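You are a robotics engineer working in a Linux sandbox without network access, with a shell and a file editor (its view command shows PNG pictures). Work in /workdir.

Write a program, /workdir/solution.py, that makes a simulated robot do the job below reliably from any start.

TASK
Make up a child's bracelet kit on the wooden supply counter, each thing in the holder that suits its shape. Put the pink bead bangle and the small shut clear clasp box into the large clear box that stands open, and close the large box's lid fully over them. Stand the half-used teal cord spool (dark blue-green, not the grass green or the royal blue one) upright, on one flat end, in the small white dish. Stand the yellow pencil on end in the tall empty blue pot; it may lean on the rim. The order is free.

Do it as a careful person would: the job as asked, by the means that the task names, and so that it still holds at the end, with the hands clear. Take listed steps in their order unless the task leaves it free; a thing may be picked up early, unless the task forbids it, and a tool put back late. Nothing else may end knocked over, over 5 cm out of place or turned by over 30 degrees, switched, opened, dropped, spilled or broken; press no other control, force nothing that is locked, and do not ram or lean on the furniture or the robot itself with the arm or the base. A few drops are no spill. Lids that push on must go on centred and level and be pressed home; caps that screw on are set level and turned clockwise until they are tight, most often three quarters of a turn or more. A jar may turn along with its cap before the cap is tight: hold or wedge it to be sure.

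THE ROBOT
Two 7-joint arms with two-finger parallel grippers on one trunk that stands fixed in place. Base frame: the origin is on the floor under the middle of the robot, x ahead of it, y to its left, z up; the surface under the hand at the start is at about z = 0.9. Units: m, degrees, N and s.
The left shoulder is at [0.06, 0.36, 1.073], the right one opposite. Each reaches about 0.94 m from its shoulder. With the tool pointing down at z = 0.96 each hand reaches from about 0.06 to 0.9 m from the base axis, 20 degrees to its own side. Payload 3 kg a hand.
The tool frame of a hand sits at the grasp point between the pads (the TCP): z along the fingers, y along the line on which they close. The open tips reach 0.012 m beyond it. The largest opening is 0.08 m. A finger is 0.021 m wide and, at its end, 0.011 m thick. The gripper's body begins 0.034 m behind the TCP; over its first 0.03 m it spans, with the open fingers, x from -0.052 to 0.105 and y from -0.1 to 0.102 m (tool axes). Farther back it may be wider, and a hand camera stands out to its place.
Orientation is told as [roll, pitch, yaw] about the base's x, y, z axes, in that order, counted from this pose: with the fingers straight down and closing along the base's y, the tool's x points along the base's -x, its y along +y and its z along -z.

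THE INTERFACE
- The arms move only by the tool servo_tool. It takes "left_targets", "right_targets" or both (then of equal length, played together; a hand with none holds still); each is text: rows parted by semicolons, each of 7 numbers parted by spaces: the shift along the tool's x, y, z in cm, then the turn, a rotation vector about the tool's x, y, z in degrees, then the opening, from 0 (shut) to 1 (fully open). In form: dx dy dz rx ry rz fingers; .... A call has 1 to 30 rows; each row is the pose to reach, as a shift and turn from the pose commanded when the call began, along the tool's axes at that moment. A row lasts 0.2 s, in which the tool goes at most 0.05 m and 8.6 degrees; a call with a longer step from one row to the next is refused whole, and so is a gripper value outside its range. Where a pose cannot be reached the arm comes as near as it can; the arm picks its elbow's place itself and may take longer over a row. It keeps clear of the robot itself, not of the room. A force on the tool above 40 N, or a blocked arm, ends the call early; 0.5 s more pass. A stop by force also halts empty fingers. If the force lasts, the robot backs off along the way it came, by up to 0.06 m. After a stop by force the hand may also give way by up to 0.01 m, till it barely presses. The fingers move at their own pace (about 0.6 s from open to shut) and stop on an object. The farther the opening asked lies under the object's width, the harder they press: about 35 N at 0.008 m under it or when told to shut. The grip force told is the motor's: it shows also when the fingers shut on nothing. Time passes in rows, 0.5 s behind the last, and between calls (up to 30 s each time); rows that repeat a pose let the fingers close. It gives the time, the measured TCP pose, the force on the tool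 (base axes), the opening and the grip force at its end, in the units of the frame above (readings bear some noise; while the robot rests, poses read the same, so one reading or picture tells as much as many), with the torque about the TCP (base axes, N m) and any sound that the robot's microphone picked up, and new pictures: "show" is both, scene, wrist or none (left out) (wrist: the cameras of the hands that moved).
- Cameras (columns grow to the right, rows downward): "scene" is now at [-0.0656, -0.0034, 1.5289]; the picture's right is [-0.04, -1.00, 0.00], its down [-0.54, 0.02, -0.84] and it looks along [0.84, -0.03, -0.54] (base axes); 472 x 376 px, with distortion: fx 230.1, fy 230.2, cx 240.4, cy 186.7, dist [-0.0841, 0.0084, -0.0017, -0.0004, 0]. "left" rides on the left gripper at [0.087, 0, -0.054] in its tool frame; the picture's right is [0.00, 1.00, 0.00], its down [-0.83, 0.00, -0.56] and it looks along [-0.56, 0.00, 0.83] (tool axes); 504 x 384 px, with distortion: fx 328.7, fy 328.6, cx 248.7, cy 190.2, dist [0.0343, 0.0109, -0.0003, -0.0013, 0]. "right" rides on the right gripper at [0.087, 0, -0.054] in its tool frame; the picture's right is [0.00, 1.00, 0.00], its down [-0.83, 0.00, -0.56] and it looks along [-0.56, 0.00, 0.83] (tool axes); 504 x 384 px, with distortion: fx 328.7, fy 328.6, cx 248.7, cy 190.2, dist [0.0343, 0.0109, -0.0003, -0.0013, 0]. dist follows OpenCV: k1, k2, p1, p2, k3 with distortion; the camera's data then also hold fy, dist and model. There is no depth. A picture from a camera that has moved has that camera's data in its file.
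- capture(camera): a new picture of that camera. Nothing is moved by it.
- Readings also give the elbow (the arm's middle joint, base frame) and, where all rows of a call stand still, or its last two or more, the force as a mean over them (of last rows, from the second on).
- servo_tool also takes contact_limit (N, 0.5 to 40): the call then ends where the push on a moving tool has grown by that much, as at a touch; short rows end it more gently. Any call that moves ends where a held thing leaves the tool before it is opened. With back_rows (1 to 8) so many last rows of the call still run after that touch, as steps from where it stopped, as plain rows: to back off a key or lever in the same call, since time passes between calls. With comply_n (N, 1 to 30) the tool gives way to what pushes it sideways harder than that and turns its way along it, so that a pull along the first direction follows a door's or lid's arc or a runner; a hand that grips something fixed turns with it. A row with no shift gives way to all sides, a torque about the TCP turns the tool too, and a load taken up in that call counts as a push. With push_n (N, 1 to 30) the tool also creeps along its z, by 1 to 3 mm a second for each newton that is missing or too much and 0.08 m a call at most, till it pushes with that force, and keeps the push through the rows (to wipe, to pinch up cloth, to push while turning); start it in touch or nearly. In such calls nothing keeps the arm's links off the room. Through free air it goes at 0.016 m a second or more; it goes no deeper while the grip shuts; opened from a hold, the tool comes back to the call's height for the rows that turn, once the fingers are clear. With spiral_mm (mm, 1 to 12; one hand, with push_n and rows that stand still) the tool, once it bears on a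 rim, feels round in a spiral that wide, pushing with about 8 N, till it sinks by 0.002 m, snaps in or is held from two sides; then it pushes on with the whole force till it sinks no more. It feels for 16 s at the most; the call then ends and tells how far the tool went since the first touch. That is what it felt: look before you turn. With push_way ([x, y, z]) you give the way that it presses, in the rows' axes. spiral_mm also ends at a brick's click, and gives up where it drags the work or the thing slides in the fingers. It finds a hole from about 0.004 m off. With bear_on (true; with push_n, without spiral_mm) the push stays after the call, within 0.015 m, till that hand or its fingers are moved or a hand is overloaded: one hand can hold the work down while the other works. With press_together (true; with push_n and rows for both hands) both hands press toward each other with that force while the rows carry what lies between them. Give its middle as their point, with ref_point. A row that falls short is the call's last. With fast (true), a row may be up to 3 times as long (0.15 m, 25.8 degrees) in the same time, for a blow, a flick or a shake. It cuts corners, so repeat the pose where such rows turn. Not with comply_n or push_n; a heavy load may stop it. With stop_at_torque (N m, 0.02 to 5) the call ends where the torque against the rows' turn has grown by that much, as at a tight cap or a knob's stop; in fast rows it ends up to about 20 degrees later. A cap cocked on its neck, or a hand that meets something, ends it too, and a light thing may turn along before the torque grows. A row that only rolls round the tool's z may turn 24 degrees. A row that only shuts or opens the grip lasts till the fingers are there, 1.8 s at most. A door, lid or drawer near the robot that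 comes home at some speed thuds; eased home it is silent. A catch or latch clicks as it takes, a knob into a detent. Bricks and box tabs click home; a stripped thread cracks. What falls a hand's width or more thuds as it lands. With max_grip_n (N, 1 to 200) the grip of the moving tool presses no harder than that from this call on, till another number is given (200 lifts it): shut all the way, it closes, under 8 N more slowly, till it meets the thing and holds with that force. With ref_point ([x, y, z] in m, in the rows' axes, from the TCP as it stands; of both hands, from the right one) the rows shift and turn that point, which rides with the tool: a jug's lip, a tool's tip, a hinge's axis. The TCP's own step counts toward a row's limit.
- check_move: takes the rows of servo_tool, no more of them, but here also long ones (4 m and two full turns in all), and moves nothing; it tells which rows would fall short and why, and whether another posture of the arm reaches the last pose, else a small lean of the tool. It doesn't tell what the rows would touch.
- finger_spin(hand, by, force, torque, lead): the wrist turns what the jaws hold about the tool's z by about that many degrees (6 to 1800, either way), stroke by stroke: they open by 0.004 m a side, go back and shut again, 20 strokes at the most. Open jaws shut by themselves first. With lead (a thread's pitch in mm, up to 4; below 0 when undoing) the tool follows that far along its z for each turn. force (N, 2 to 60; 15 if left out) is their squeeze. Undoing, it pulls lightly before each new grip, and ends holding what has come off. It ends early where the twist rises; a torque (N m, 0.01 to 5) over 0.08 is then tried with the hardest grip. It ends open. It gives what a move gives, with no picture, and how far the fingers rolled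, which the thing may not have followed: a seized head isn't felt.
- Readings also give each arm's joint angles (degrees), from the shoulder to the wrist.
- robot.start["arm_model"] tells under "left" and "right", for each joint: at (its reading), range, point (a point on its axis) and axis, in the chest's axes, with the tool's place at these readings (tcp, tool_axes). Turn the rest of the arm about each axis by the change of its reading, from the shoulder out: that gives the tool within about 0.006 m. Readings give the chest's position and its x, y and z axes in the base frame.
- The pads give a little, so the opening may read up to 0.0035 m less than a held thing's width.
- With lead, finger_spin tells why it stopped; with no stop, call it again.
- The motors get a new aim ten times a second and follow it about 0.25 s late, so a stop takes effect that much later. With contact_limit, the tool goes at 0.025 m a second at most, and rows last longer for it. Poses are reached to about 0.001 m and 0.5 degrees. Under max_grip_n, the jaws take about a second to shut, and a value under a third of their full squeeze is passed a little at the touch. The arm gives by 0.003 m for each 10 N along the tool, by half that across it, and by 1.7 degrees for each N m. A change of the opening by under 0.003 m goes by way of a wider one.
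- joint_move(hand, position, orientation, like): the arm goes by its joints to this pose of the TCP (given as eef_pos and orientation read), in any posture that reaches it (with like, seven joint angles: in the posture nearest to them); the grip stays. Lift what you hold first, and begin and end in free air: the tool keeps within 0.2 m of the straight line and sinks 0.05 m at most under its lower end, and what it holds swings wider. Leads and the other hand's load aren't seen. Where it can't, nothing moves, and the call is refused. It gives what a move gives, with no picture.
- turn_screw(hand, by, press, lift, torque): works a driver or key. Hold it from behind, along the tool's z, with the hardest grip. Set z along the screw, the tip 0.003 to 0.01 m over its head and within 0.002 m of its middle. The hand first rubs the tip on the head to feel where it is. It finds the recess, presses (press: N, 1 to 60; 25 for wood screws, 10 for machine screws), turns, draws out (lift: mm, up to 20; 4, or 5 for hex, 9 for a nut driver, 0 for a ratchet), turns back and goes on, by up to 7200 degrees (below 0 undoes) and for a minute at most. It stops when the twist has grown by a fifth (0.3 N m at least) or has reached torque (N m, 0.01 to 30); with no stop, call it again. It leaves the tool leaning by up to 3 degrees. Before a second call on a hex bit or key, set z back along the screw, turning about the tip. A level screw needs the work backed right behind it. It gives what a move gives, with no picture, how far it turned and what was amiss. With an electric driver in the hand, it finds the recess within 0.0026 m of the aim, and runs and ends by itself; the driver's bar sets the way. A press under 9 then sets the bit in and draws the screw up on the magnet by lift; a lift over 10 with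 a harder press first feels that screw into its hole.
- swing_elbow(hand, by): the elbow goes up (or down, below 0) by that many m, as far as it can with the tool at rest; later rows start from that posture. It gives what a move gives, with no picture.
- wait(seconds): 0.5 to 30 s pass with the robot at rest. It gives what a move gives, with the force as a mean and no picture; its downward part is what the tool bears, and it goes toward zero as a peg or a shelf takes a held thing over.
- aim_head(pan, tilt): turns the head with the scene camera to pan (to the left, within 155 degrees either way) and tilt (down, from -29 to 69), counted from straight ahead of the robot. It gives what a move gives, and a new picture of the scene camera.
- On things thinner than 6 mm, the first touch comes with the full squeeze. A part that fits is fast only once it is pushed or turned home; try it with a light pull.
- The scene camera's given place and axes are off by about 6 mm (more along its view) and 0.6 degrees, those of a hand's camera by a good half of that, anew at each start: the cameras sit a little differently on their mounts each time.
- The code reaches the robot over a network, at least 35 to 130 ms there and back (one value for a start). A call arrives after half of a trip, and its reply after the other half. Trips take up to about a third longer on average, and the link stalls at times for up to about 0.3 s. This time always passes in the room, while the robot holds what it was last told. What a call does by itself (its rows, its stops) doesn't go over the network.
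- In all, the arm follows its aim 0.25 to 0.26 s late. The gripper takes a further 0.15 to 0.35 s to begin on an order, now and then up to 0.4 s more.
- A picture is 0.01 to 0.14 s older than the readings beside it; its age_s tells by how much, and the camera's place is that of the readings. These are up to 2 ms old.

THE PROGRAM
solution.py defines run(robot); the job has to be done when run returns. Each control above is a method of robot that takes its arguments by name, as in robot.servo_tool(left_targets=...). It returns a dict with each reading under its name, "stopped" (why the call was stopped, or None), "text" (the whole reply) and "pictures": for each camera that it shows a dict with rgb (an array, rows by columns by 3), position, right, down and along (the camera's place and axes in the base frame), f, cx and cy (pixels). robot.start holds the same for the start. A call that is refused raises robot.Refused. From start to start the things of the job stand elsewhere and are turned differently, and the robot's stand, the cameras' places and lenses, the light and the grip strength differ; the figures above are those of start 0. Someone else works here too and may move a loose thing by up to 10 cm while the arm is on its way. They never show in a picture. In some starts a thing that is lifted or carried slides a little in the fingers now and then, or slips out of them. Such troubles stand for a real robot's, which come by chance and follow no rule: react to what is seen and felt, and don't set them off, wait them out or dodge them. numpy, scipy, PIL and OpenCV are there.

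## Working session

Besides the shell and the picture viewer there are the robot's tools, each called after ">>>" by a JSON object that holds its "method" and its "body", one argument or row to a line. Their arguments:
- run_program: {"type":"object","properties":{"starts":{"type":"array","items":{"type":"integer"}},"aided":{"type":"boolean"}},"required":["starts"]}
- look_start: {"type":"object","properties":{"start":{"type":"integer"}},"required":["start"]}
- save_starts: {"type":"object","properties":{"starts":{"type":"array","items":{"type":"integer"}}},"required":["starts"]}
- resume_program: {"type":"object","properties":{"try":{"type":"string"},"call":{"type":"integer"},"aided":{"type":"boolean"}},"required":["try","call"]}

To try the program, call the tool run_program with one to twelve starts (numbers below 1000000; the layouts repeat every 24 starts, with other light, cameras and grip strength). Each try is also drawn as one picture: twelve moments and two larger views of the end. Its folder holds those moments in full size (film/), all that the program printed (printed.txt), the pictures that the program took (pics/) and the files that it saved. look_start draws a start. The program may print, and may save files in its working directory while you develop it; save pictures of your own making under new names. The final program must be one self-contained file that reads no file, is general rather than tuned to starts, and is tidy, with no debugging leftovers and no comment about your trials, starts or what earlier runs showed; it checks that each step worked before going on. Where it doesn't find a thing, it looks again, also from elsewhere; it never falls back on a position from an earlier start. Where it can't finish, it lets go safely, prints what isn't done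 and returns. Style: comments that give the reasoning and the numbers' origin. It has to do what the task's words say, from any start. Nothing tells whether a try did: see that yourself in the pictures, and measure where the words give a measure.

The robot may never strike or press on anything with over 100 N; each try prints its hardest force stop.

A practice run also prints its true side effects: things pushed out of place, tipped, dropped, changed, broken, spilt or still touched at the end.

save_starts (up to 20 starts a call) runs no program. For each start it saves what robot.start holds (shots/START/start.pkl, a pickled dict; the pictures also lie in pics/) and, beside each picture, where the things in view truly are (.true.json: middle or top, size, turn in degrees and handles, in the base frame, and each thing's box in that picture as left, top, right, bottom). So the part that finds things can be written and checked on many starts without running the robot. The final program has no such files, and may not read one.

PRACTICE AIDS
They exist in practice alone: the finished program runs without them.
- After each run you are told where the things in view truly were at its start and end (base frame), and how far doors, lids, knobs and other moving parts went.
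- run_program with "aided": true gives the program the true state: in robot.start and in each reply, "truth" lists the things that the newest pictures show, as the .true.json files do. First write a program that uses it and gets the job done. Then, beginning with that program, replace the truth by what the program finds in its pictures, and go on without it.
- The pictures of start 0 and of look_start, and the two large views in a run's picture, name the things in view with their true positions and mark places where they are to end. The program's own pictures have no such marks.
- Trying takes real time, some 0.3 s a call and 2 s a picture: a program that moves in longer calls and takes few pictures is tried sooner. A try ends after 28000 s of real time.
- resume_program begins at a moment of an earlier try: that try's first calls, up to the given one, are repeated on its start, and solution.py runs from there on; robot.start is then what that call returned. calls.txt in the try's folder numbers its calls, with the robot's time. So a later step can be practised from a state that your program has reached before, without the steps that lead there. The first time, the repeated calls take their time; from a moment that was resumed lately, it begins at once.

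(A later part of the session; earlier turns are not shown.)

```bash
cd /workdir && ls -la . src dev old old/src_v1 && cat src/1_head.py
```

```text
.:
total 40
drwxr-xr-x  9 agent agent 4096 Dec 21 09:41 .
drwxr-xr-x 22 root  root  4096 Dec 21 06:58 ..
drwxr-xr-x  3 agent agent 4096 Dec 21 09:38 dev
drwxr-xr-x  3 agent agent 4096 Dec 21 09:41 old
drwxr-xr-x  2 agent agent 4096 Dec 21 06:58 pics
drwxr-xr-x 30 agent agent 4096 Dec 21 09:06 runs
drwxr-xr-x 26 agent agent 4096 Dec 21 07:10 shots
-rw-r--r--  1 agent agent  736 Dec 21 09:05 solution.py
drwxr-xr-x  2 agent agent 4096 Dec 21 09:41 src
drwxr-xr-x  3 agent agent 4096 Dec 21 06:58 start0

dev:
total 5564
drwxr-xr-x 3 agent agent    4096 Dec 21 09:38 .
drwxr-xr-x 9 agent agent    4096 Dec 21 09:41 ..
drwxr-xr-x 2 agent agent    4096 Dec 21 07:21 __pycache__
-rw-r--r-- 1 agent agent   20539 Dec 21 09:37 a.pkl
-rw-r--r-- 1 agent agent    1772 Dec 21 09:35 a.txt
-rw-r--r-- 1 agent agent    2746 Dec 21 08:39 aided_sight.py
-rw-r--r-- 1 agent agent   18127 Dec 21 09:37 b.pkl
-rw-r--r-- 1 agent agent    1773 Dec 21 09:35 b.txt
-rw-r--r-- 1 agent agent    2005 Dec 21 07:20 base.py
-rw-r--r-- 1 agent agent     195 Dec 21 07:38 build.sh
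-rw-r--r-- 1 agent agent    2765 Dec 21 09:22 cal.pkl
-rw-r--r-- 1 agent agent     353 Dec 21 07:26 cam.py
-rw-r--r-- 1 agent agent    1593 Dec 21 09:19 camoff.pkl
-rw-r--r-- 1 agent agent     463 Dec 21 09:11 data.py
-rw-r--r-- 1 agent agent 2232062 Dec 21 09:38 g.png
-rw-r--r-- 1 agent agent     717 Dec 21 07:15 grid.py
-rw-r--r-- 1 agent agent     548 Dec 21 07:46 lay.py
-rw-r--r-- 1 agent agent  541562 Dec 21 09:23 m0.png
-rw-r--r-- 1 agent agent 2739558 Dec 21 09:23 m1.png
-rw-r--r-- 1 agent agent     463 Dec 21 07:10 mont.py
-rw-r--r-- 1 agent agent    1903 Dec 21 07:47 offplan.py
-rw-r--r-- 1 agent agent     425 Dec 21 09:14 show.py
-rw-r--r-- 1 agent agent     918 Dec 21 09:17 t1.py
-rw-r--r-- 1 agent agent     830 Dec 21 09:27 t10.py
-rw-r--r-- 1 agent agent     827 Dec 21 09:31 t11.py
-rw-r--r-- 1 agent agent    1103 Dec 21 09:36 t12.py
-rw-r--r-- 1 agent agent     576 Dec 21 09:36 t12s.py
-rw-r--r-- 1 agent agent    1019 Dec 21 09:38 t13.py
-rw-r--r-- 1 agent agent    2917 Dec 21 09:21 t2.py
-rw-r--r-- 1 agent agent     410 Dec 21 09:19 t3.py
-rw-r--r-- 1 agent agent    1132 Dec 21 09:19 t4.py
-rw-r--r-- 1 agent agent    1158 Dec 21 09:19 t5.py
-rw-r--r-- 1 agent agent    1585 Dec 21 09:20 t6.py
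-rw-r--r-- 1 agent agent     840 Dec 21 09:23 t7.py
-rw-r--r-- 1 agent agent    1387 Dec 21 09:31 t8.py
-rw-r--r-- 1 agent agent    1220 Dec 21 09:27 t9.py
-rw-r--r-- 1 agent agent    1023 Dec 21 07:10 tab.py
-rw-r--r-- 1 agent agent    2279 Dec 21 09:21 vis.py

old:
total 24
drwxr-xr-x 3 agent agent 4096 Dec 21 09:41 .
drwxr-xr-x 9 agent agent 4096 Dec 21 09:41 ..
-rw-r--r-- 1 agent agent 2746 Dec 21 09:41 aided_sight.py
-rw-r--r-- 1 agent agent 1903 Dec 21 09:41 offplan.py
drwxr-xr-x 2 agent agent 4096 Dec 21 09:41 src_v1
-rw-r--r-- 1 agent agent 2279 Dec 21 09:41 vis.py

old/src_v1:
total 80
drwxr-xr-x 2 agent agent  4096 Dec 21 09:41 .
drwxr-xr-x 3 agent agent  4096 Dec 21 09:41 ..
-rw-r--r-- 1 agent agent  5107 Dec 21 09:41 1_head.py
-rw-r--r-- 1 agent agent 12134 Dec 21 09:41 2a_view.py
-rw-r--r-- 1 agent agent  5838 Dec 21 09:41 2b_shapes.py
-rw-r--r-- 1 agent agent 10035 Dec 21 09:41 3_arm.py
-rw-r--r-- 1 agent agent 10816 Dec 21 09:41 4_plan.py
-rw-r--r-- 1 agent agent 16792 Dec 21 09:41 5_job.py

src:
total 52
drwxr-xr-x 2 agent agent  4096 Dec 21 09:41 .
drwxr-xr-x 9 agent agent  4096 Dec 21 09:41 ..
-rw-r--r-- 1 agent agent  5973 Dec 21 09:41 1_head.py
-rw-r--r-- 1 agent agent 12398 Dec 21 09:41 2a_view.py
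-rw-r--r-- 1 agent agent  6192 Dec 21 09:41 2b_shapes.py
-rw-r--r-- 1 agent agent 11507 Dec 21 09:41 3_arm.py
"""Make up the bracelet kit: clasp box and bangle into the large box, lid shut, spool
into the dish, pencil into the pot.

Things are found by fitting their known shapes to the pictures.  Each move is chosen from
many candidates by the arm's reach and by its distance from all that stands on the counter.
A thing is looked at again right before it is gripped, a holder and the held thing right
before it is set down, and each result once the hand has let go.

Units: m, degrees, N.  A "pose" of a hand is (x, y, z, yaw, lean about x, lean about y); its
yaw is not wrapped, so that a blend of two poses turns the wrist the way its last joint allows.
"""
import functools
import heapq
import itertools
from collections import namedtuple

import cv2
import numpy as np
from scipy.ndimage import maximum_filter
from scipy.spatial.transform import Rotation

# ------------------------------------------------------------------ sizes and geometry

TABLE = 0.9                               # the counter's top; grips on flat things feel for it
COUNTER = np.array([[0.38, -0.85], [1.08, 0.48]])   # corners of the area that is searched

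# The things, measured from pictures at known distances.
BOX = np.array([0.150, 0.111, 0.036])     # large box; its hinge runs along the +y rim
BOX_INNER = np.array([0.073, 0.0535])     # from its middle to the walls
BOX_FLOOR = 0.002
CLASP = np.array([0.068, 0.045, 0.015])   # the shut clasp box
RING_R, BEAD = 0.029, 0.008               # bangle: circle through the beads, bead's width
SPOOL_R, SPOOL_H = 0.0245, 0.046
DISH_R, DISH_H, DISH_FLOOR = 0.0415, 0.033, 0.004
PENCIL_L, PENCIL_D = 0.172, 0.008         # its point is at +x
POT_R, POT_FOOT_R, POT_H = 0.059, 0.046, 0.109

# Half sizes of the things that are carried, and where they belong.
HALF = {"clasp": CLASP / 2,
        "bangle": np.array([RING_R + BEAD / 2, RING_R + BEAD / 2, BEAD / 2]),
        "spool": np.array([SPOOL_R, SPOOL_R, SPOOL_H / 2]),
        "pencil": np.array([PENCIL_L, PENCIL_D, PENCIL_D]) / 2}
ROUND = ("bangle", "spool")
HOLDER = {"clasp": "box", "bangle": "box", "spool": "dish", "pencil": "pot"}

# The hand, from its data sheet.
OPENING, TIP, FINGER_HALF = 0.08, 0.012, 0.0105
CAMERA = np.array([0.087, 0.0, -0.054])
DOWN = np.diag([-1.0, 1.0, -1.0])         # the tool's axes at orientation zero
UP = np.array([0.0, 0.0, 1.0])


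def rot(x=0.0, y=0.0, z=0.0):
    """The rotation matrix of a rotation vector in degrees."""
    return cv2.Rodrigues(np.radians([float(x), float(y), float(z)]))[0]


def rotvec(matrix):
    """The rotation vector of a matrix, by way of its quaternion (sound near half turns too)."""
    return Rotation.from_matrix(matrix).as_rotvec(degrees=True)


def unit(v):
    return v / (np.linalg.norm(v) + 1e-12)


def wrap(angle, period=360.0):
    return (angle + period / 2) % period - period / 2


class Frame(namedtuple("Frame", "origin axes")):
    """A place with its axes as columns.  A thing's own frame is at the middle of its underside."""

    def place(self, points):
        return self.origin + np.asarray(points, float) @ self.axes.T

    def local(self, points):
        return (points - self.origin) @ self.axes

    def __matmul__(self, inner):
        return Frame(self.place(inner.origin), self.axes @ inner.axes)

    @property
    def inverse(self):
        return Frame(-self.origin @ self.axes, self.axes.T)

    @property
    def yaw(self):
        return np.degrees(np.arctan2(self.axes[1, 0], self.axes[0, 0]))

    @property
    def tilt(self):
        return np.degrees(np.arccos(min(abs(self.axes[2, 2]), 1)))

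    def is_near(self, other, distance, angle):
        return (np.linalg.norm(self.origin - other.origin) < distance
                and np.linalg.norm(rotvec(self.axes.T @ other.axes)) < angle)


def step(x=0.0, y=0.0, z=0.0, yaw=0.0):
    return Frame(np.array([x, y, z], float), rot(z=yaw))


def axes(pose):
    """The tool's axes at a pose, as columns."""
    return rot(pose[4], pose[5]) @ rot(z=pose[3]) @ DOWN


def frame_of(pose):
    return Frame(pose[:3], axes(pose))


def pose_of(tool, near_yaw):
    """The pose of this frame of the tool whose yaw is nearest to near_yaw."""
    z = tool.axes[:, 2]
    lean = unit(np.array([z[1], -z[0]])) * np.degrees(np.arccos(np.clip(-z[2], -1, 1)))
    yaw = Frame(tool.origin, rot(*lean).T @ tool.axes @ DOWN).yaw
    return np.array([*tool.origin, near_yaw + wrap(yaw - near_yaw), *lean])


def shifted(pose, by):
    return np.concatenate([pose[:3] + by, pose[3:]])


def backed(pose, by):
    """The pose drawn back along the fingers."""
    return shifted(pose, -by * axes(pose)[:, 2])


def apart(a, b):
    """How far two poses are apart; a degree counts as 2 mm, what it moves the hand's corners."""
    return np.linalg.norm((a - b) * [1, 1, 1, 0.002, 0.002, 0.002])


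def blend(a, b, stride, turn):
    """Poses from behind a up to b, at most stride and turn apart."""
    d = b - a
    n = int(np.ceil(max(np.linalg.norm(d[:3]) / stride, (abs(d[3]) + np.hypot(*d[4:])) / turn, 1)))
    return [a + d * i / n for i in range(1, n + 1)]


def circle(radius, z, count, centre=(0.0, 0.0), stretch=1.0):
    a = np.linspace(0, 2 * np.pi, count, endpoint=False)
    return np.column_stack([centre[0] + radius * np.cos(a),
                            centre[1] + stretch * radius * np.sin(a), np.full(count, z)])


def line(a, b, count):
    return np.linspace(np.asarray(a, float), np.asarray(b, float), count)


def corners(low, high):
    return np.array(list(itertools.product(*zip(low, high))), float)


def hull(name):
    """The outermost points of a carried thing, in its own frame."""
    x, y, z = HALF[name]
    if name in ROUND:
        return np.vstack([circle(x, 0, 16), circle(x, 2 * z, 16)])
    return corners((-x, -y, 0), (x, y, 2 * z))


def hinge(angle):
    """The large lid's frame in its box's: it reaches along -y, with z to its outside."""
    return Frame(np.array([0, BOX[1] / 2, BOX[2]]), rot(x=-angle))
```

```bash
cd /workdir && cat src/2a_view.py src/2b_shapes.py
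```

```text
# ----------------------------------------------------------------------------- pictures

COLOURS = ("wood", "grey", "pink", "yellow", "teal", "green", "blue", "red", "dark", "haze",
           "not pink", "not yellow", "not red")
WAYS = 8                                  # lines are sorted into this many directions
CHANNEL = {name: i for i, name in enumerate(COLOURS)} | {"wire": len(COLOURS), "edge": len(COLOURS) + WAYS}
UNSEEN = 0.25                             # what a hidden point counts: more than a miss, less than a hit


def ramp(value, zero, one):
    return np.clip((value - zero) / (one - zero), 0, 1)


def smooth(image, sigma):
    return cv2.GaussianBlur(image, (0, 0), sigma)


def slope(image, dx, dy):
    return cv2.Sobel(image, cv2.CV_32F, dx, dy) / (8 if dx + dy == 1 else 4)


def channels(rgb, pixel):
    """How much each pixel, which spans this many m, is of each colour and of each kind of line.

    Colours are logarithms of ratios, counted from the counter's wood in the same picture:
    that takes out the exposure, the colour cast and most of the shade.
    """
    red, light, blue = np.log(rgb.astype(np.float32) + 8).transpose(2, 0, 1)
    u, v = smooth(red - light, 0.7), smooth(blue - light, 0.7)
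    woody = (0.02 < u) & (u < 0.35) & (-0.5 < v) & (v < -0.17) & (light > 4.2)
    wood = [np.median(c[woody]) for c in (u, v, light)] if woody.mean() > 0.02 else (0.14, -0.27, 5.2)
    u, v, light = u - wood[0], v - wood[1], light - wood[2]
    haze = v - u                          # white and clear things are bluer than wood; its grain is not
    lit = ramp(light, -2.2, -1.8)
    found = {
        "wood": ramp(np.hypot(u, v), 0.2, 0.1) * ramp(light, -1.1, -0.8),
        "grey": ramp(haze, 0.1, 0.2) * ramp(np.hypot(u + 0.11, v - 0.2), 0.24, 0.15) * ramp(light, -1.1, -0.8),
        "pink": ramp(u, 0.12, 0.28) * ramp(v, 0.12, 0.25) * ramp(u - v, 0.55, 0.35) * lit,
        "yellow": ramp(v, -0.12, -0.35) * ramp(np.abs(u), 0.3, 0.18) * lit,
        "teal": ramp(u, -0.28, -0.48) * ramp(v, -0.06, 0.06) * ramp(v, 0.5, 0.36) * lit,
        "green": ramp(u, -0.25, -0.45) * ramp(v, 0.02, -0.1) * lit,
        "blue": ramp(v, 0.38, 0.55) * ramp(u, -0.1, -0.25) * lit,
        "red": ramp(u - v, 0.3, 0.55) * ramp(v, 0.05, 0.2) * lit,
        "dark": ramp(light, -0.9, -1.3),
        "haze": ramp(smooth(haze, 1.5), 0.015, 0.05) * ramp(haze, 0.5, 0.4)}
    planes = [1 - found[name[4:]] if name.startswith("not ") else found[name] for name in COLOURS]

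    # The rims of the clear boxes show as pale wires 1.5 mm wide; other things have edges.
    sigma = np.clip(0.0006 / pixel, 1.0, 2.2)
    pale = smooth(haze + 0.5 * light, sigma)
    xx, xy, yy = (slope(pale, *order) * sigma ** 2 for order in ((2, 0), (1, 1), (0, 2)))
    steps = [(slope(c, 1, 0), slope(c, 0, 1)) for c in (smooth(0.6 * light, 1.0), smooth(u, 0.8), smooth(v, 0.8))]
    wires, edges = [], []
    for angle in np.arange(WAYS) * np.pi / WAYS:
        c, s = np.float32([np.cos(angle), np.sin(angle)])
        along, across = c * c * xx + 2 * c * s * xy + s * s * yy, s * s * xx - 2 * c * s * xy + c * c * yy
        wires.append(-across - np.abs(along))
        edges.append(sum(np.abs(c * y - s * x) - np.abs(c * x + s * y) for x, y in steps))
    planes += [1 - np.exp(-np.maximum(w - 0.004, 0) / 0.02) for w in wires]
    planes += [1 - np.exp(-np.maximum(e - 0.008, 0) / 0.05) for e in edges]
    return planes


class View:
    """A picture made ready to try shapes on.

    hidden: bodies (their corners) that block the view.  shift: how far the camera is known
    to sit from its given place.
    """

    def __init__(self, picture, hidden=(), shift=0.0):
        self.camera, self.eye = picture, np.asarray(picture["position"], float) + shift
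        self.axes = np.array([picture["right"], picture["down"], picture["along"]], float)
        self.distance = max(self.eye[2] - TABLE - 0.02, 0.05) / max(-self.axes[2, 2], 0.5)
        covered = np.zeros(picture["rgb"].shape[:2], np.uint8)
        for body in hidden:
            column, row, ahead = self.pixels(body)
            if ahead.sum() > 2:
                hull = cv2.convexHull(np.column_stack([column, row])[ahead].astype(np.int32))
                cv2.fillConvexPoly(covered, hull, 1)
        self.open = cv2.dilate(covered, np.ones((9, 9))) == 0
        self.open[[0, -1]] = self.open[:, [0, -1]] = False
        # Each level has half the size of the last and keeps the best value round each pixel,
        # so that a shape which is laid on only roughly still meets its lines.
        planes = channels(picture["rgb"], self.distance / picture["f"])
        planes = [(255 * plane * self.open).astype(np.uint8) for plane in planes]
        self.levels = []
        for _ in range(5):
            self.levels.append(np.array(planes))
            planes = [cv2.dilate(plane, np.ones((3, 3)))[::2, ::2] for plane in planes]

    def pixels(self, points):
        """Columns and rows of points, and whether they lie ahead of the camera."""
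        x, y, z = (np.float32(self.axes) @ np.float32(points - self.eye).reshape(-1, 3).T).reshape(3, *points.shape[:-1])
        ahead, z = z > 0.01, np.maximum(z, 0.01)
        x, y = x / z, y / z
        # The lens's formula holds only within the picture; its skew terms are under a pixel.
        square = np.minimum(x * x + y * y, 2.5)
        f, cx, cy, k1, k2 = np.float32([*(self.camera[key] for key in ("f", "cx", "cy")), *self.camera["dist"][:2]])
        scale = f * (1 + k1 * square + k2 * square * square)
        return cx + scale * x, cy + scale * y, ahead

    def sample(self, part, slack, distance):
        """A part's channel at its points, and which of them are seen.

        A miss by slack (m) is forgiven, counted at this distance from the camera.
        """
        level = int(np.clip(np.round(np.log2(slack * self.camera["f"] / distance + 1e-9)), 0, len(self.levels) - 1))
        column, row, seen = self.pixels(part.points)
        index = CHANNEL[part.channel]
        if part.tangents is not None:
            to_column, to_row, _ = self.pixels(part.points + 0.002 * part.tangents)
            index += np.round(np.arctan2(to_row - row, to_column - column) * (WAYS / np.pi)).astype(int) % WAYS
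        if part.normals is not None:
            seen &= np.einsum("...i,...i->...", self.eye - part.points, part.normals) > 0
        row, column = (np.clip(v + 0.5, 0, size - 1).astype(int) for v, size in zip((row, column), self.open.shape))
        seen &= self.open[row, column]
        return np.float32([self.levels[level][index, row >> level, column >> level] * seen / 255, seen])


# -------------------------------------------------------------------- fitting of shapes

# A shape is a list of parts: points of a thing at which a channel should show, at a mean of
# "full" in a plain view.  Points on lines have tangents; those seen from one side have normals.
Part = namedtuple("Part", "channel points full weight tangents normals", defaults=(1.0, 1.0, None, None))
# match: how well what is seen of a shape agrees, about 1 in a plain view.  shown: how much of
# it is seen, from 0.3 for nothing to 1.
Fit = namedtuple("Fit", "frame match shown")


def moved(shape, frame):
    """A shape set into another frame, or into a stack of frames at once."""
    def turned(vectors):
        return None if vectors is None else vectors @ np.swapaxes(frame.axes, -1, -2)
    return [part._replace(points=np.expand_dims(frame.origin, -2) + turned(part.points),
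                          tangents=turned(part.tangents), normals=turned(part.normals)) for part in shape]


def rating(shape, tallies):
    """A shape's score and the most that a plain view of the same points would give.

    tallies: for each part, its value and its sightings per point.  The mean over the parts
    is a geometric one, so that no part can make up for a missing one; nor does a part gain
    much beyond its full value.
    """
    total = 0.0
    for part, (value, seen) in zip(shape, tallies):
        means = (np.array([value / part.full, seen]) + 0.1 * UNSEEN) / (seen + 0.1)
        total += part.weight * np.log(0.035 + 1.7 * np.tanh(means / 1.5))
    return np.exp(total / sum(part.weight for part in shape))


def rate(views, shape, frames, slack=0.0):
    """The rating of a shape at a frame, or at each of a stack of frames."""
    distances = [np.linalg.norm(view.eye - frames.origin.reshape(-1, 3).mean(0)) for view in views]
    return rating(shape, [sum(view.sample(part, slack, d) for view, d in zip(views, distances)).mean(-1)
                          for part in moved(shape, frames)])


def best_of(views, shape, frames, slack):
    """The number of the frame in a list at which a shape fits best, and that fit."""
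    scores, shown = rate(views, shape, Frame(*map(np.array, zip(*frames))), slack)
    k = int(np.argmax(scores))
    return k, Fit(frames[k], scores[k] / shown[k], shown[k])


def fit(views, shape, frame, reach, slack=0.0):
    """The best fit of a shape near a frame.

    reach: how far it may be shifted along (m) and turned about (degrees) its own axes.
    The best of many random tries breed the next ones, which scatter less and less.
    """
    views = [view for view in views if rate([view], shape, frame)[1] > 0.38]
    if not views:
        return Fit(frame, 0.0, 0.0)
    # Views from different places disagree by some 2 mm.
    slack = max(slack, 0.002 * (len(views) > 1))
    random, reach = np.random.default_rng(0), np.asarray(reach, float)
    size = max(np.linalg.norm(part.points, axis=1).max() for part in shape)
    span = max(reach[:3].max(), 0.5 * size * np.radians(reach[3:].max()))
    count = 40 * 2 ** np.count_nonzero(reach)
    tries, scatter = random.uniform(-1, 1, (2 * count, 6)), 0.3
    while True:
        moves = tries * reach
        frames = Frame(frame.place(moves[:, :3]), frame.axes @ Rotation.from_rotvec(moves[:, 3:], True).as_matrix())
        scores, shown = rate(views, shape, frames, max(0.7 * scatter * span, slack))
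        best = np.argsort(-scores)[:count // 10]
        if scatter * span < 0.0004:
            k = best[0]
            return Fit(Frame(frames.origin[k], frames.axes[k]), scores[k] / shown[k], shown[k])
        scatter *= 0.62
        children = np.repeat(tries[best], 9, 0)
        tries = np.vstack([tries[best], np.clip(children + random.normal(0, scatter, children.shape), -1, 1)])


CELL = 0.005


def ground(area, edge=0):
    """A grid of points on the counter between two corners, and edge cells more all round."""
    xs, ys = (np.arange(a - edge * CELL, b + edge * CELL, CELL) for a, b in area.T)
    return np.stack(np.meshgrid(xs, ys, [TABLE], indexing="ij"), -1)[:, :, 0]


def search(views, shape, area, yaws):
    """The best few fits of a shape that stands anywhere in an area of the counter.

    Each channel is charted from above once for each height and direction; a part's tally at
    all places is then a sum of shifted charts.  The peaks are fitted closely.
    """
    edge = int(max(np.hypot(*part.points[:, :2].T).max() for part in shape) / CELL) + 2
    grid = ground(area, edge)
    rows, columns = np.subtract(grid.shape[:2], 2 * edge)

    @functools.cache
    def chart(channel, height, tangent, normal):
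        part = Part(channel, grid + height * UP, 1, 1, tangent and np.array(tangent), normal and np.array(normal))
        return sum(view.sample(part, CELL, view.distance) for view in views)

    def tally(part):
        total = 0.0
        for k, point in enumerate(part.points):
            i, j = edge + np.round(point[:2] / CELL).astype(int)
            ways = (v if v is None else tuple(np.round(1.6 * v[k])) for v in (part.tangents, part.normals))
            total += chart(part.channel, round(point[2] / CELL) * CELL, *ways)[:, i:i + rows, j:j + columns]
        return total / len(part.points)

    scores = np.array([rating(shape, map(tally, moved(shape, step(yaw=yaw))))[0] for yaw in yaws])
    tops = maximum_filter(scores, (len(yaws) // 2 + 1, 7, 7), mode=("wrap", "nearest", "nearest"))
    peaks = np.argwhere((scores == tops) & (scores > 0.75 * scores.max()))
    fits = [fit(views, shape, step(*grid[i + edge, j + edge], yaws[k]), [0.009, 0.009, 0, 0, 0, 12 * (len(yaws) > 1)])
            for k, i, j in peaks[np.argsort(-scores[tuple(peaks.T)])[:6]]]
    return sorted(fits, key=lambda f: -f.match * f.shown)

# ------------------------------------------------------------------- how the things look

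LINES = ("wire", "edge")


def rings(channel, radii, z, count=24, full=1.0, weight=1.0, facing=None):
    """Level circles.  facing: they are seen only from within this angle of straight outward."""
    points = np.vstack([circle(r, h, count) for r, h in np.broadcast(radii, z)])
    out = np.tile(circle(1.0, 0.0, count), (len(points) // count, 1))
    return Part(channel, points, full, weight, np.cross(UP, out) if channel in LINES else None,
                None if facing is None else out * np.cos(np.radians(facing)) + UP * np.sin(np.radians(facing)))


def outline(channel, x, y, heights, count, full=1.0, weight=1.0):
    """Rectangles with these half sizes: a part for each pair of sides."""
    along = [line((0.005 - x, s * y, z), (x - 0.005, s * y, z), count) for s in (1, -1) for z in heights]
    across = [line((s * x, 0.005 - y, z), (s * x, y - 0.005, z), count) for s in (1, -1) for z in heights]
    return [Part(channel, np.vstack(sides), full, weight, np.tile(way, (len(sides) * count, 1)) if channel in LINES else None)
            for sides, way in ((along, np.eye(3)[0]), (across, np.eye(3)[1]))]


def patch(channel, x, y, z, count=4, full=1.0, weight=1.0):
    points = [(a, b, z) for a in np.linspace(-x, x, count) for b in np.linspace(-y, y, count)]
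    return Part(channel, np.array(points), full, weight)


def stroke(channel, a, b, count, full=1.0, weight=1.0):
    """A straight line and its mirror image in y."""
    sides = [line(a, b, count) * [1, s, 1] for s in (1, -1)]
    tangents = np.repeat([unit(side[-1] - side[0]) for side in sides], count, 0)
    return Part(channel, np.vstack(sides), full, weight, tangents if channel in LINES else None)


# The outline of the dark fingertips at full opening, in the tool's frame.
FINGERTIPS = [stroke("edge", (0.0063, 0.042, 0.0116), (0.0063, 0.0482, 0.0116), 10),
              stroke("edge", (0.0063, 0.0502, 0.0096), (0.0063, 0.0502, -0.0019), 10),
              stroke("edge", (0.0033, 0.0487, -0.0039), (-0.0073, 0.0487, -0.0039), 10),
              stroke("edge", (-0.0103, 0.043, -0.0039), (-0.0103, 0.0467, -0.0039), 10),
              stroke("dark", (0.0063, 0.042, 0.0096), (0.0063, 0.0487, 0.0096), 4),
              stroke("dark", (0.0063, 0.0487, 0.0096), (0.0063, 0.0487, -0.0019), 4)]

BOX_WIRES = outline("wire", 0.074, 0.054, [0.0013], 14, 0.6) + outline("wire", 0.074, 0.054, [0.0353], 14, 0.6)

# Each thing in its own frame, which lies on its support under its middle.  The sizes were
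# fitted to close pictures.
SHAPES = {
    "box": BOX_WIRES + [patch("wood", 0.06, 0.04, 0.0, full=0.5), patch("haze", 0.06, 0.04, 0.01, full=0.8)],
    "clasp": outline("wire", 0.0333, 0.0213, [0.0013, 0.0093, 0.0131], 7, 0.55)
             + outline("grey", 0.032, 0.02, [0.007], 5, 0.9, 0.4) + outline("wood", 0.045, 0.033, [0.007], 5, 0.8, 0.4)
             + [patch("grey", 0.024, 0.012, 0.012, full=0.7, weight=0.5)],
    "bangle": [rings("pink", RING_R, 0.004, 40, 0.7, 2), rings("not pink", [0.021, 0.037], 0.004),
               rings("wood", 0.01, 0.0, 8, 0.7, 0.5)],
    # Only its cord tells the teal spool from the others; that shows under the flange from aside.
    "spool": [rings("teal", 0.02, [0.012, 0.02], 16, 0.8, 2, -14), rings("grey", 0.02, SPOOL_H, 16),
              rings("edge", 0.0242, SPOOL_H, full=0.7), rings("edge", 0.0154, SPOOL_H, 16, 0.7, 0.5),
              rings("edge", 0.0235, 0.002, full=0.6, weight=0.5, facing=-20)],
    "dish": [rings("edge", 0.0413, 0.0336, 36, 0.7, 2), rings("grey", [0.012, 0.028, 0.038], 0.0336, 16),
             rings("wood", 0.047, 0.0336, full=0.7), rings("wood", 0.042, 0.0, 16, 0.9, 0.5, -20)],
    "pencil": [stroke("yellow", (-0.058, 0.001, 0.005), (0.07, 0.001, 0.005), 16, 0.9, 2),
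               stroke("edge", (-0.058, 0.0038, 0.004), (0.07, 0.0038, 0.004), 12, 0.7),
               stroke("not yellow", (-0.058, 0.009, 0.004), (0.07, 0.009, 0.004), 8),
               stroke("grey", (-0.074, 0.001, 0.005), (-0.065, 0.001, 0.005), 4, 0.8, 0.5),
               stroke("yellow", (-0.061, 0.001, 0.005), (-0.053, 0.001, 0.005), 4, 0.9, 0.5),
               stroke("yellow", (0.065, 0.001, 0.005), (0.073, 0.001, 0.005), 4, 0.9, 0.5),
               stroke("not yellow", (0.077, 0.002, 0.004), (0.087, 0.002, 0.004), 4, 0.9, 0.5)],
    "pot": [rings("blue", [0.025, 0.053, 0.047, 0.041], [POT_H, POT_H, 0.06, 0.01], 16, weight=2),
            rings("edge", 0.058, POT_H, 36, 0.8), rings("edge", 0.0455, 0.0, 24, 0.8, facing=-15),
            rings("wood", 0.055, 0.0, full=0.8, facing=-20)],
    "jar": [rings("red", [0.012, 0.028], 0.1, 12, weight=2), rings("edge", 0.034, 0.1, full=0.7),
            rings("not red", 0.044, 0.1, full=0.7), rings("haze", 0.033, [0.015, 0.05], 16, 0.8, facing=-25),
            rings("wood", 0.043, 0.0, full=0.8, facing=-25)],
    # The spray bottle by its green label, and the lamp by its foot.
    "bottle": [stroke("edge", (-0.027, 0, 0.095), (-0.022, 0.036, 0.095), 8, 0.8),
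               stroke("edge", (-0.025, 0, 0.004), (-0.02, 0.036, 0.004), 8, 0.8),
               stroke("edge", (-0.02, 0.04, 0.015), (-0.02, 0.04, 0.09), 8, 0.8),
               stroke("green", (-0.026, 0.005, 0.012), (-0.022, 0.033, 0.088), 12, 0.5),
               stroke("grey", (-0.022, 0.033, 0.103), (-0.012, 0.005, 0.17), 8),
               stroke("wood", (-0.038, 0, 0), (-0.034, 0.05, 0), 6)],
    "lamp": [rings("grey", [0.03, 0.055, 0.077], 0.015, 16, 0.9, 2), rings("edge", 0.085, 0.012, 36, 0.5),
             rings("wood", 0.1, 0.005, full=0.7)],
}
# The large lid in its hinge's frame: its free edge, its sides and the label at its middle.
LID = [stroke("wire", (-0.068, 0, 0.0005), (0.068, 0, 0.0005), 12, 0.5), *outline("wire", 0.074, 0.054, [0.0005], 12, 0.5)[1:],
       *outline("edge", 0.04, 0.018, [0.001], 8, 0.5)]
LID = moved(LID[:1], step(y=-0.1095)) + moved(LID[1:], step(y=-BOX[1] / 2))
# The turns at which a thing is looked for; which side of the box has the lid is told later.
YAWS = {"box": range(0, 180, 6), "clasp": range(0, 180, 12), "pencil": range(0, 360, 6), "bottle": range(-80, 100, 20)}
```

```bash
cd /workdir && cat src/3_arm.py
```

```text
# ------------------------------------------------------------------------------ the arm

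# What a hand holds: the thing's own frame in the tool's frame, and its width between the pads.
Hold = namedtuple("Hold", "name frame width")


def hand_boxes(width):
    """The hand as boxes (low corner, high corner) in the tool's frame, the fingers first.

    Measured on side views: a finger is 12 mm thick over its pad and 26 mm at its root.
    """
    tip, root = width / 2 + 0.012, width / 2 + 0.026
    return np.array([[[-0.0105, -tip, -0.010], [0.0105, tip, TIP]],
                     [[-0.012, -root, -0.034], [0.012, root, -0.014]],
                     [[-0.024, -0.104, -0.125], [0.024, 0.104, -0.034]],     # body
                     [[-0.053, -0.020, -0.085], [0.0, 0.020, -0.042]],       # block on its back
                     [[0.0, -0.016, -0.100], [0.112, 0.016, -0.042]],        # camera and stalk
                     [[-0.040, -0.095, -0.160], [0.040, 0.095, -0.112]]])    # wrist's buttons


class Arm:
    """One arm: a rough model to rank poses by, and the calls that move it."""

    def __init__(self, robot, side):
        self.robot, self.side = robot, side
        model = robot.start["arm_model"][side]
        joints, tcp = np.array(model["point"]), np.array(model["tcp"])
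        along = np.array(model["tool_axes"])[2]
        self.shoulder = joints[0] + robot.start["chest position"]
        self.upper = np.linalg.norm(joints[3] - joints[0])
        self.fore = np.linalg.norm(joints[5] - joints[3])
        self.length = (tcp - joints[5]) @ along
        self.offset = np.linalg.norm(tcp - joints[5] - self.length * along)
        # The last joint's range, as the hand's yaw counted from the arm's own heading.
        self.twists = sorted(-np.sign(np.dot(model["axis"][6], along)) * np.array(model["range"][6]))
        self.home = np.array([0.34, np.copysign(0.42, self.shoulder[1]), TABLE + 0.35, 0, 0, 0])
        self.reading = robot.start
        self.aim = self.measured(0.0)            # the commanded pose, which rows count from
        self.opening = self.width
        self.hold = None
        self.trail = []                          # the way by which it last came

    # ---- model

    def heading(self, point):
        return np.degrees(np.arctan2(point[1] - self.shoulder[1], point[0] - self.shoulder[0]))

    def poses(self, tool):
        """The poses for this frame of the tool: near the wrist's stops there are two."""
        pose = pose_of(tool, self.heading(tool.origin) + np.mean(self.twists))
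        twist = pose[3] - self.heading(tool.origin)
        turns = [t for t in (0, 360, -360) if self.twists[0] - 30 < twist + t < self.twists[1] + 30]
        return [pose + [0, 0, 0, t, 0, 0] for t in turns]

    def skeleton(self, pose):
        """With the elbow up: the wrist's two joints, the elbow, the forearm's axis, spare reach."""
        z = axes(pose)[:, 2]
        head = pose[:3] - self.length * z
        forearm = unit(head - self.shoulder)
        for _ in range(2):
            wrist = head - self.offset * unit(forearm - (forearm @ z) * z)
            span = np.linalg.norm(wrist - self.shoulder)
            out = (wrist - self.shoulder) / span
            up = unit(UP - out[2] * out)
            a = (span ** 2 + self.upper ** 2 - self.fore ** 2) / (2 * span)
            elbow = self.shoulder + a * out + np.sqrt(max(self.upper ** 2 - a * a, 0)) * up
            # The elbow sits off the forearm's axis, which so points 12 degrees lower.
            chord = unit(wrist - elbow)
            forearm = unit(chord - 0.21 * unit(up - (up @ chord) * chord))
        return head, wrist, elbow, forearm, self.upper + self.fore - span

    def strain(self, pose):
        """0 for an easy pose with the hand upright, more near the limits, infinite beyond them."""
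        head, wrist, _, forearm, spare = self.skeleton(pose)
        tool, out = axes(pose), head - wrist
        twist = np.degrees(np.arctan2(-out @ tool[:, 1], -out @ tool[:, 0]))
        rough = pose[3] - self.heading(pose)
        twist = rough + wrap(twist - rough)
        over = max(self.twists[0] - twist, twist - self.twists[1])
        bend = np.degrees(np.arccos(np.clip(forearm @ tool[:, 2], -1, 1)))
        # A swing of the elbow makes up for some 25 degrees beyond the last joint's stop;
        # a wrist that is nearly straight would have to flip.
        if not 0.003 < spare < 0.45 or over > 25 or bend < 15:
            return np.inf
        return (2 * max(0, 1 - spare / 0.04) ** 2 + max(0, over + 15) / 15 + max(0, 40 - bend) / 25
                + np.hypot(*pose[4:]) / 60)

    def bars(self, pose):
        """The links as round bars; the forearm carries its wrist by a blade on its inner side."""
        head, wrist, elbow, forearm, _ = self.skeleton(pose)
        z = axes(pose)[:, 2]
        side = np.copysign(0.075, -self.shoulder[1]) * unit(np.cross(forearm, z))
        return [(pose[:3] - 0.15 * z, pose[:3] - 0.25 * z, 0.048), (head, wrist, 0.056), (wrist, elbow, 0.06),
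                (wrist + side, wrist + side - 0.2 * forearm, 0.05)]

    def clearance(self, pose, cloud, width, hold=None, fingers=True):
        """The least distance of hand, wrist, forearm and held thing from a cloud of points.

        The counter counts for all but the fingers and the held thing, which have to touch it.
        """
        tool, boxes = frame_of(pose), hand_boxes(width)
        middle, half = boxes.mean(1), (boxes[:, 1] - boxes[:, 0]) / 2
        heights = pose[2] + middle @ tool.axes[2] - half @ np.abs(tool.axes[2]) - TABLE
        least = heights[2:].min() if heights[0] > -0.002 else heights[0]
        local = tool.local(cloud)
        local = local[np.einsum("ij,ij->i", local, local) < 0.25 ** 2]
        if len(local):
            first = 0 if fingers else 2
            gaps = np.maximum(np.abs(local[:, None] - middle[first:]) - half[first:], 0)
            least = min(least, np.sqrt(np.einsum("ijk,ijk->ij", gaps, gaps).min()))
            if hold:
                offsets = np.abs(hold.frame.local(local) - HALF[hold.name] * UP)
                if hold.name in ROUND:
                    offsets[:, 0], offsets[:, 1] = np.hypot(offsets[:, 0], offsets[:, 1]), 0
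                gaps = np.maximum(offsets - HALF[hold.name], 0)
                least = min(least, np.sqrt(np.einsum("ij,ij->i", gaps, gaps).min()))
        bars = self.bars(pose)
        tall = cloud[cloud[:, 2] > min(bars[0][0][2], bars[1][1][2]) - 0.11]
        for a, b, radius in bars:
            least = min(least, min(a[2], b[2]) - radius - TABLE)
            if len(tall):
                d = tall - a
                d = d - np.clip(d @ (b - a) / ((b - a) @ (b - a)), 0, 1)[:, None] * (b - a)
                least = min(least, np.sqrt(np.einsum("ij,ij->i", d, d).min()) - radius)
        return least

    def fingers(self):
        """The bodies that the hand's own camera cannot see through."""
        half = self.width / 2
        tip = corners((-0.0105, half - 0.002, -0.012), (0.007, half + 0.015, TIP))
        stem = np.vstack([corners((-0.0105, half + 0.008, -0.012), (0.007, half + 0.017, 0)),
                          corners((-0.012, half + 0.012, -0.04), (0.009, half + 0.03, -0.034))])
        return [self.tool.place(body * [1, side, 1]) for body in (tip, stem) for side in (1, -1)]

    def bodies(self):
        """The bodies that the head's camera cannot see through."""
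        ball = corners((-0.8,) * 3, (0.8,) * 3)
        return ([self.tool.place(corners(*box)) for box in hand_boxes(self.width)]
                + [np.vstack([a + radius * ball, b + radius * ball]) for a, b, radius in self.bars(self.aim)])

    # ---- readings and moves

    @property
    def width(self):
        return self.reading[self.side + "_grip_width"]

    @property
    def tool(self):
        turn = Rotation.from_euler("xyz", self.reading[self.side + "_orientation"], degrees=True)
        return Frame(np.array(self.reading[self.side + "_eef_pos"]), turn.as_matrix() @ DOWN)

    def measured(self, near_yaw):
        return pose_of(self.tool, near_yaw)

    def rows(self, poses):
        """The targets' text for these poses, counted from the commanded one."""
        start, turn, rows = frame_of(self.aim), np.zeros(3), []
        for pose in poses:
            # Past half a turn the vector has to grow on, not flip to the short way round.
            short = rotvec(start.axes.T @ axes(pose))
            turn = min(short, short - 360 * unit(short), key=lambda v, last=turn: np.linalg.norm(v - last))
            rows.append([*(100 * start.local(pose[:3])), *turn, np.clip(self.opening / OPENING, 0, 1)])
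        return {self.side + "_targets": "; ".join(" ".join(f"{v:.3f}" for v in row) for row in rows)}

    def reaches(self, poses):
        """Whether the robot's own check lets the arm run through these poses."""
        rows = [p for a, b in zip([self.aim] + poses, poses) for p in blend(a, b, 0.5, 45)]
        if len(rows) > 30:
            rows = [rows[i] for i in np.linspace(0, len(rows) - 1, 30).round().astype(int)]
        try:
            return "every row is in reach" in self.robot.check_move(**self.rows(rows))["text"]
        except self.robot.Refused:
            return False

    def move(self, poses, opening=None, stride=0.03, rest=1, **options):
        """Runs through the poses; tells whether it got to the last one.

        The arm follows 0.25 s late, so each pose is given twice, lest the corner be cut.
        """
        if opening is not None:
            self.opening = opening
        rows = []
        for a, b in zip([self.aim] + poses, poses):
            rows += blend(a, b, stride, 7.5) + [b]
        rows = rows[:-1] + rows[-1:] * rest
        # 22 rows stay under half a turn; a touch is best felt for in one call of up to 30.
        calls = int(np.ceil(len(rows) / (30 if "contact_limit" in options else 22)))
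        for part in np.array_split(np.array(rows), calls):
            self.reading = self.robot.servo_tool(**self.rows(part), **options)
            if self.reading["stopped"] or "out of reach" in self.reading["text"]:
                nearest = min([self.aim, *part], key=lambda pose: apart(self.measured(pose[3]), pose))
                self.aim = self.measured(nearest[3])
                return False
            # Readings scatter by 1 mm round the commanded pose: going half the way to
            # them keeps our count of it from drifting, without taking on their noise.
            self.aim = (part[-1] + self.measured(part[-1][3])) / 2
        return True

    def follow(self, way, opening=None):
        """Runs along a planned way, more gently with a load."""
        self.trail = [self.aim] + way[:-1]
        return self.move(way, opening, 0.025 if self.hold else 0.035)

    def feel(self, pose, force=3.0):
        """Creeps toward a pose; tells whether it met something on the way."""
        self.move([pose], stride=0.003, rest=0, contact_limit=force)
        return bool(self.reading["stopped"])

    def grip(self, force):
        """Shuts in place; under a force limit the jaws need up to 1.4 s."""
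        self.move([self.aim], 0.0, rest=7, max_grip_n=force)

    def set_fingers(self, opening):
        """Brings the empty fingers to an opening in place, and waits till they are there."""
        for _ in range(3):
            self.move([self.aim], opening, rest=3, max_grip_n=200)
            if abs(self.width - opening) < 0.003:
                break
```

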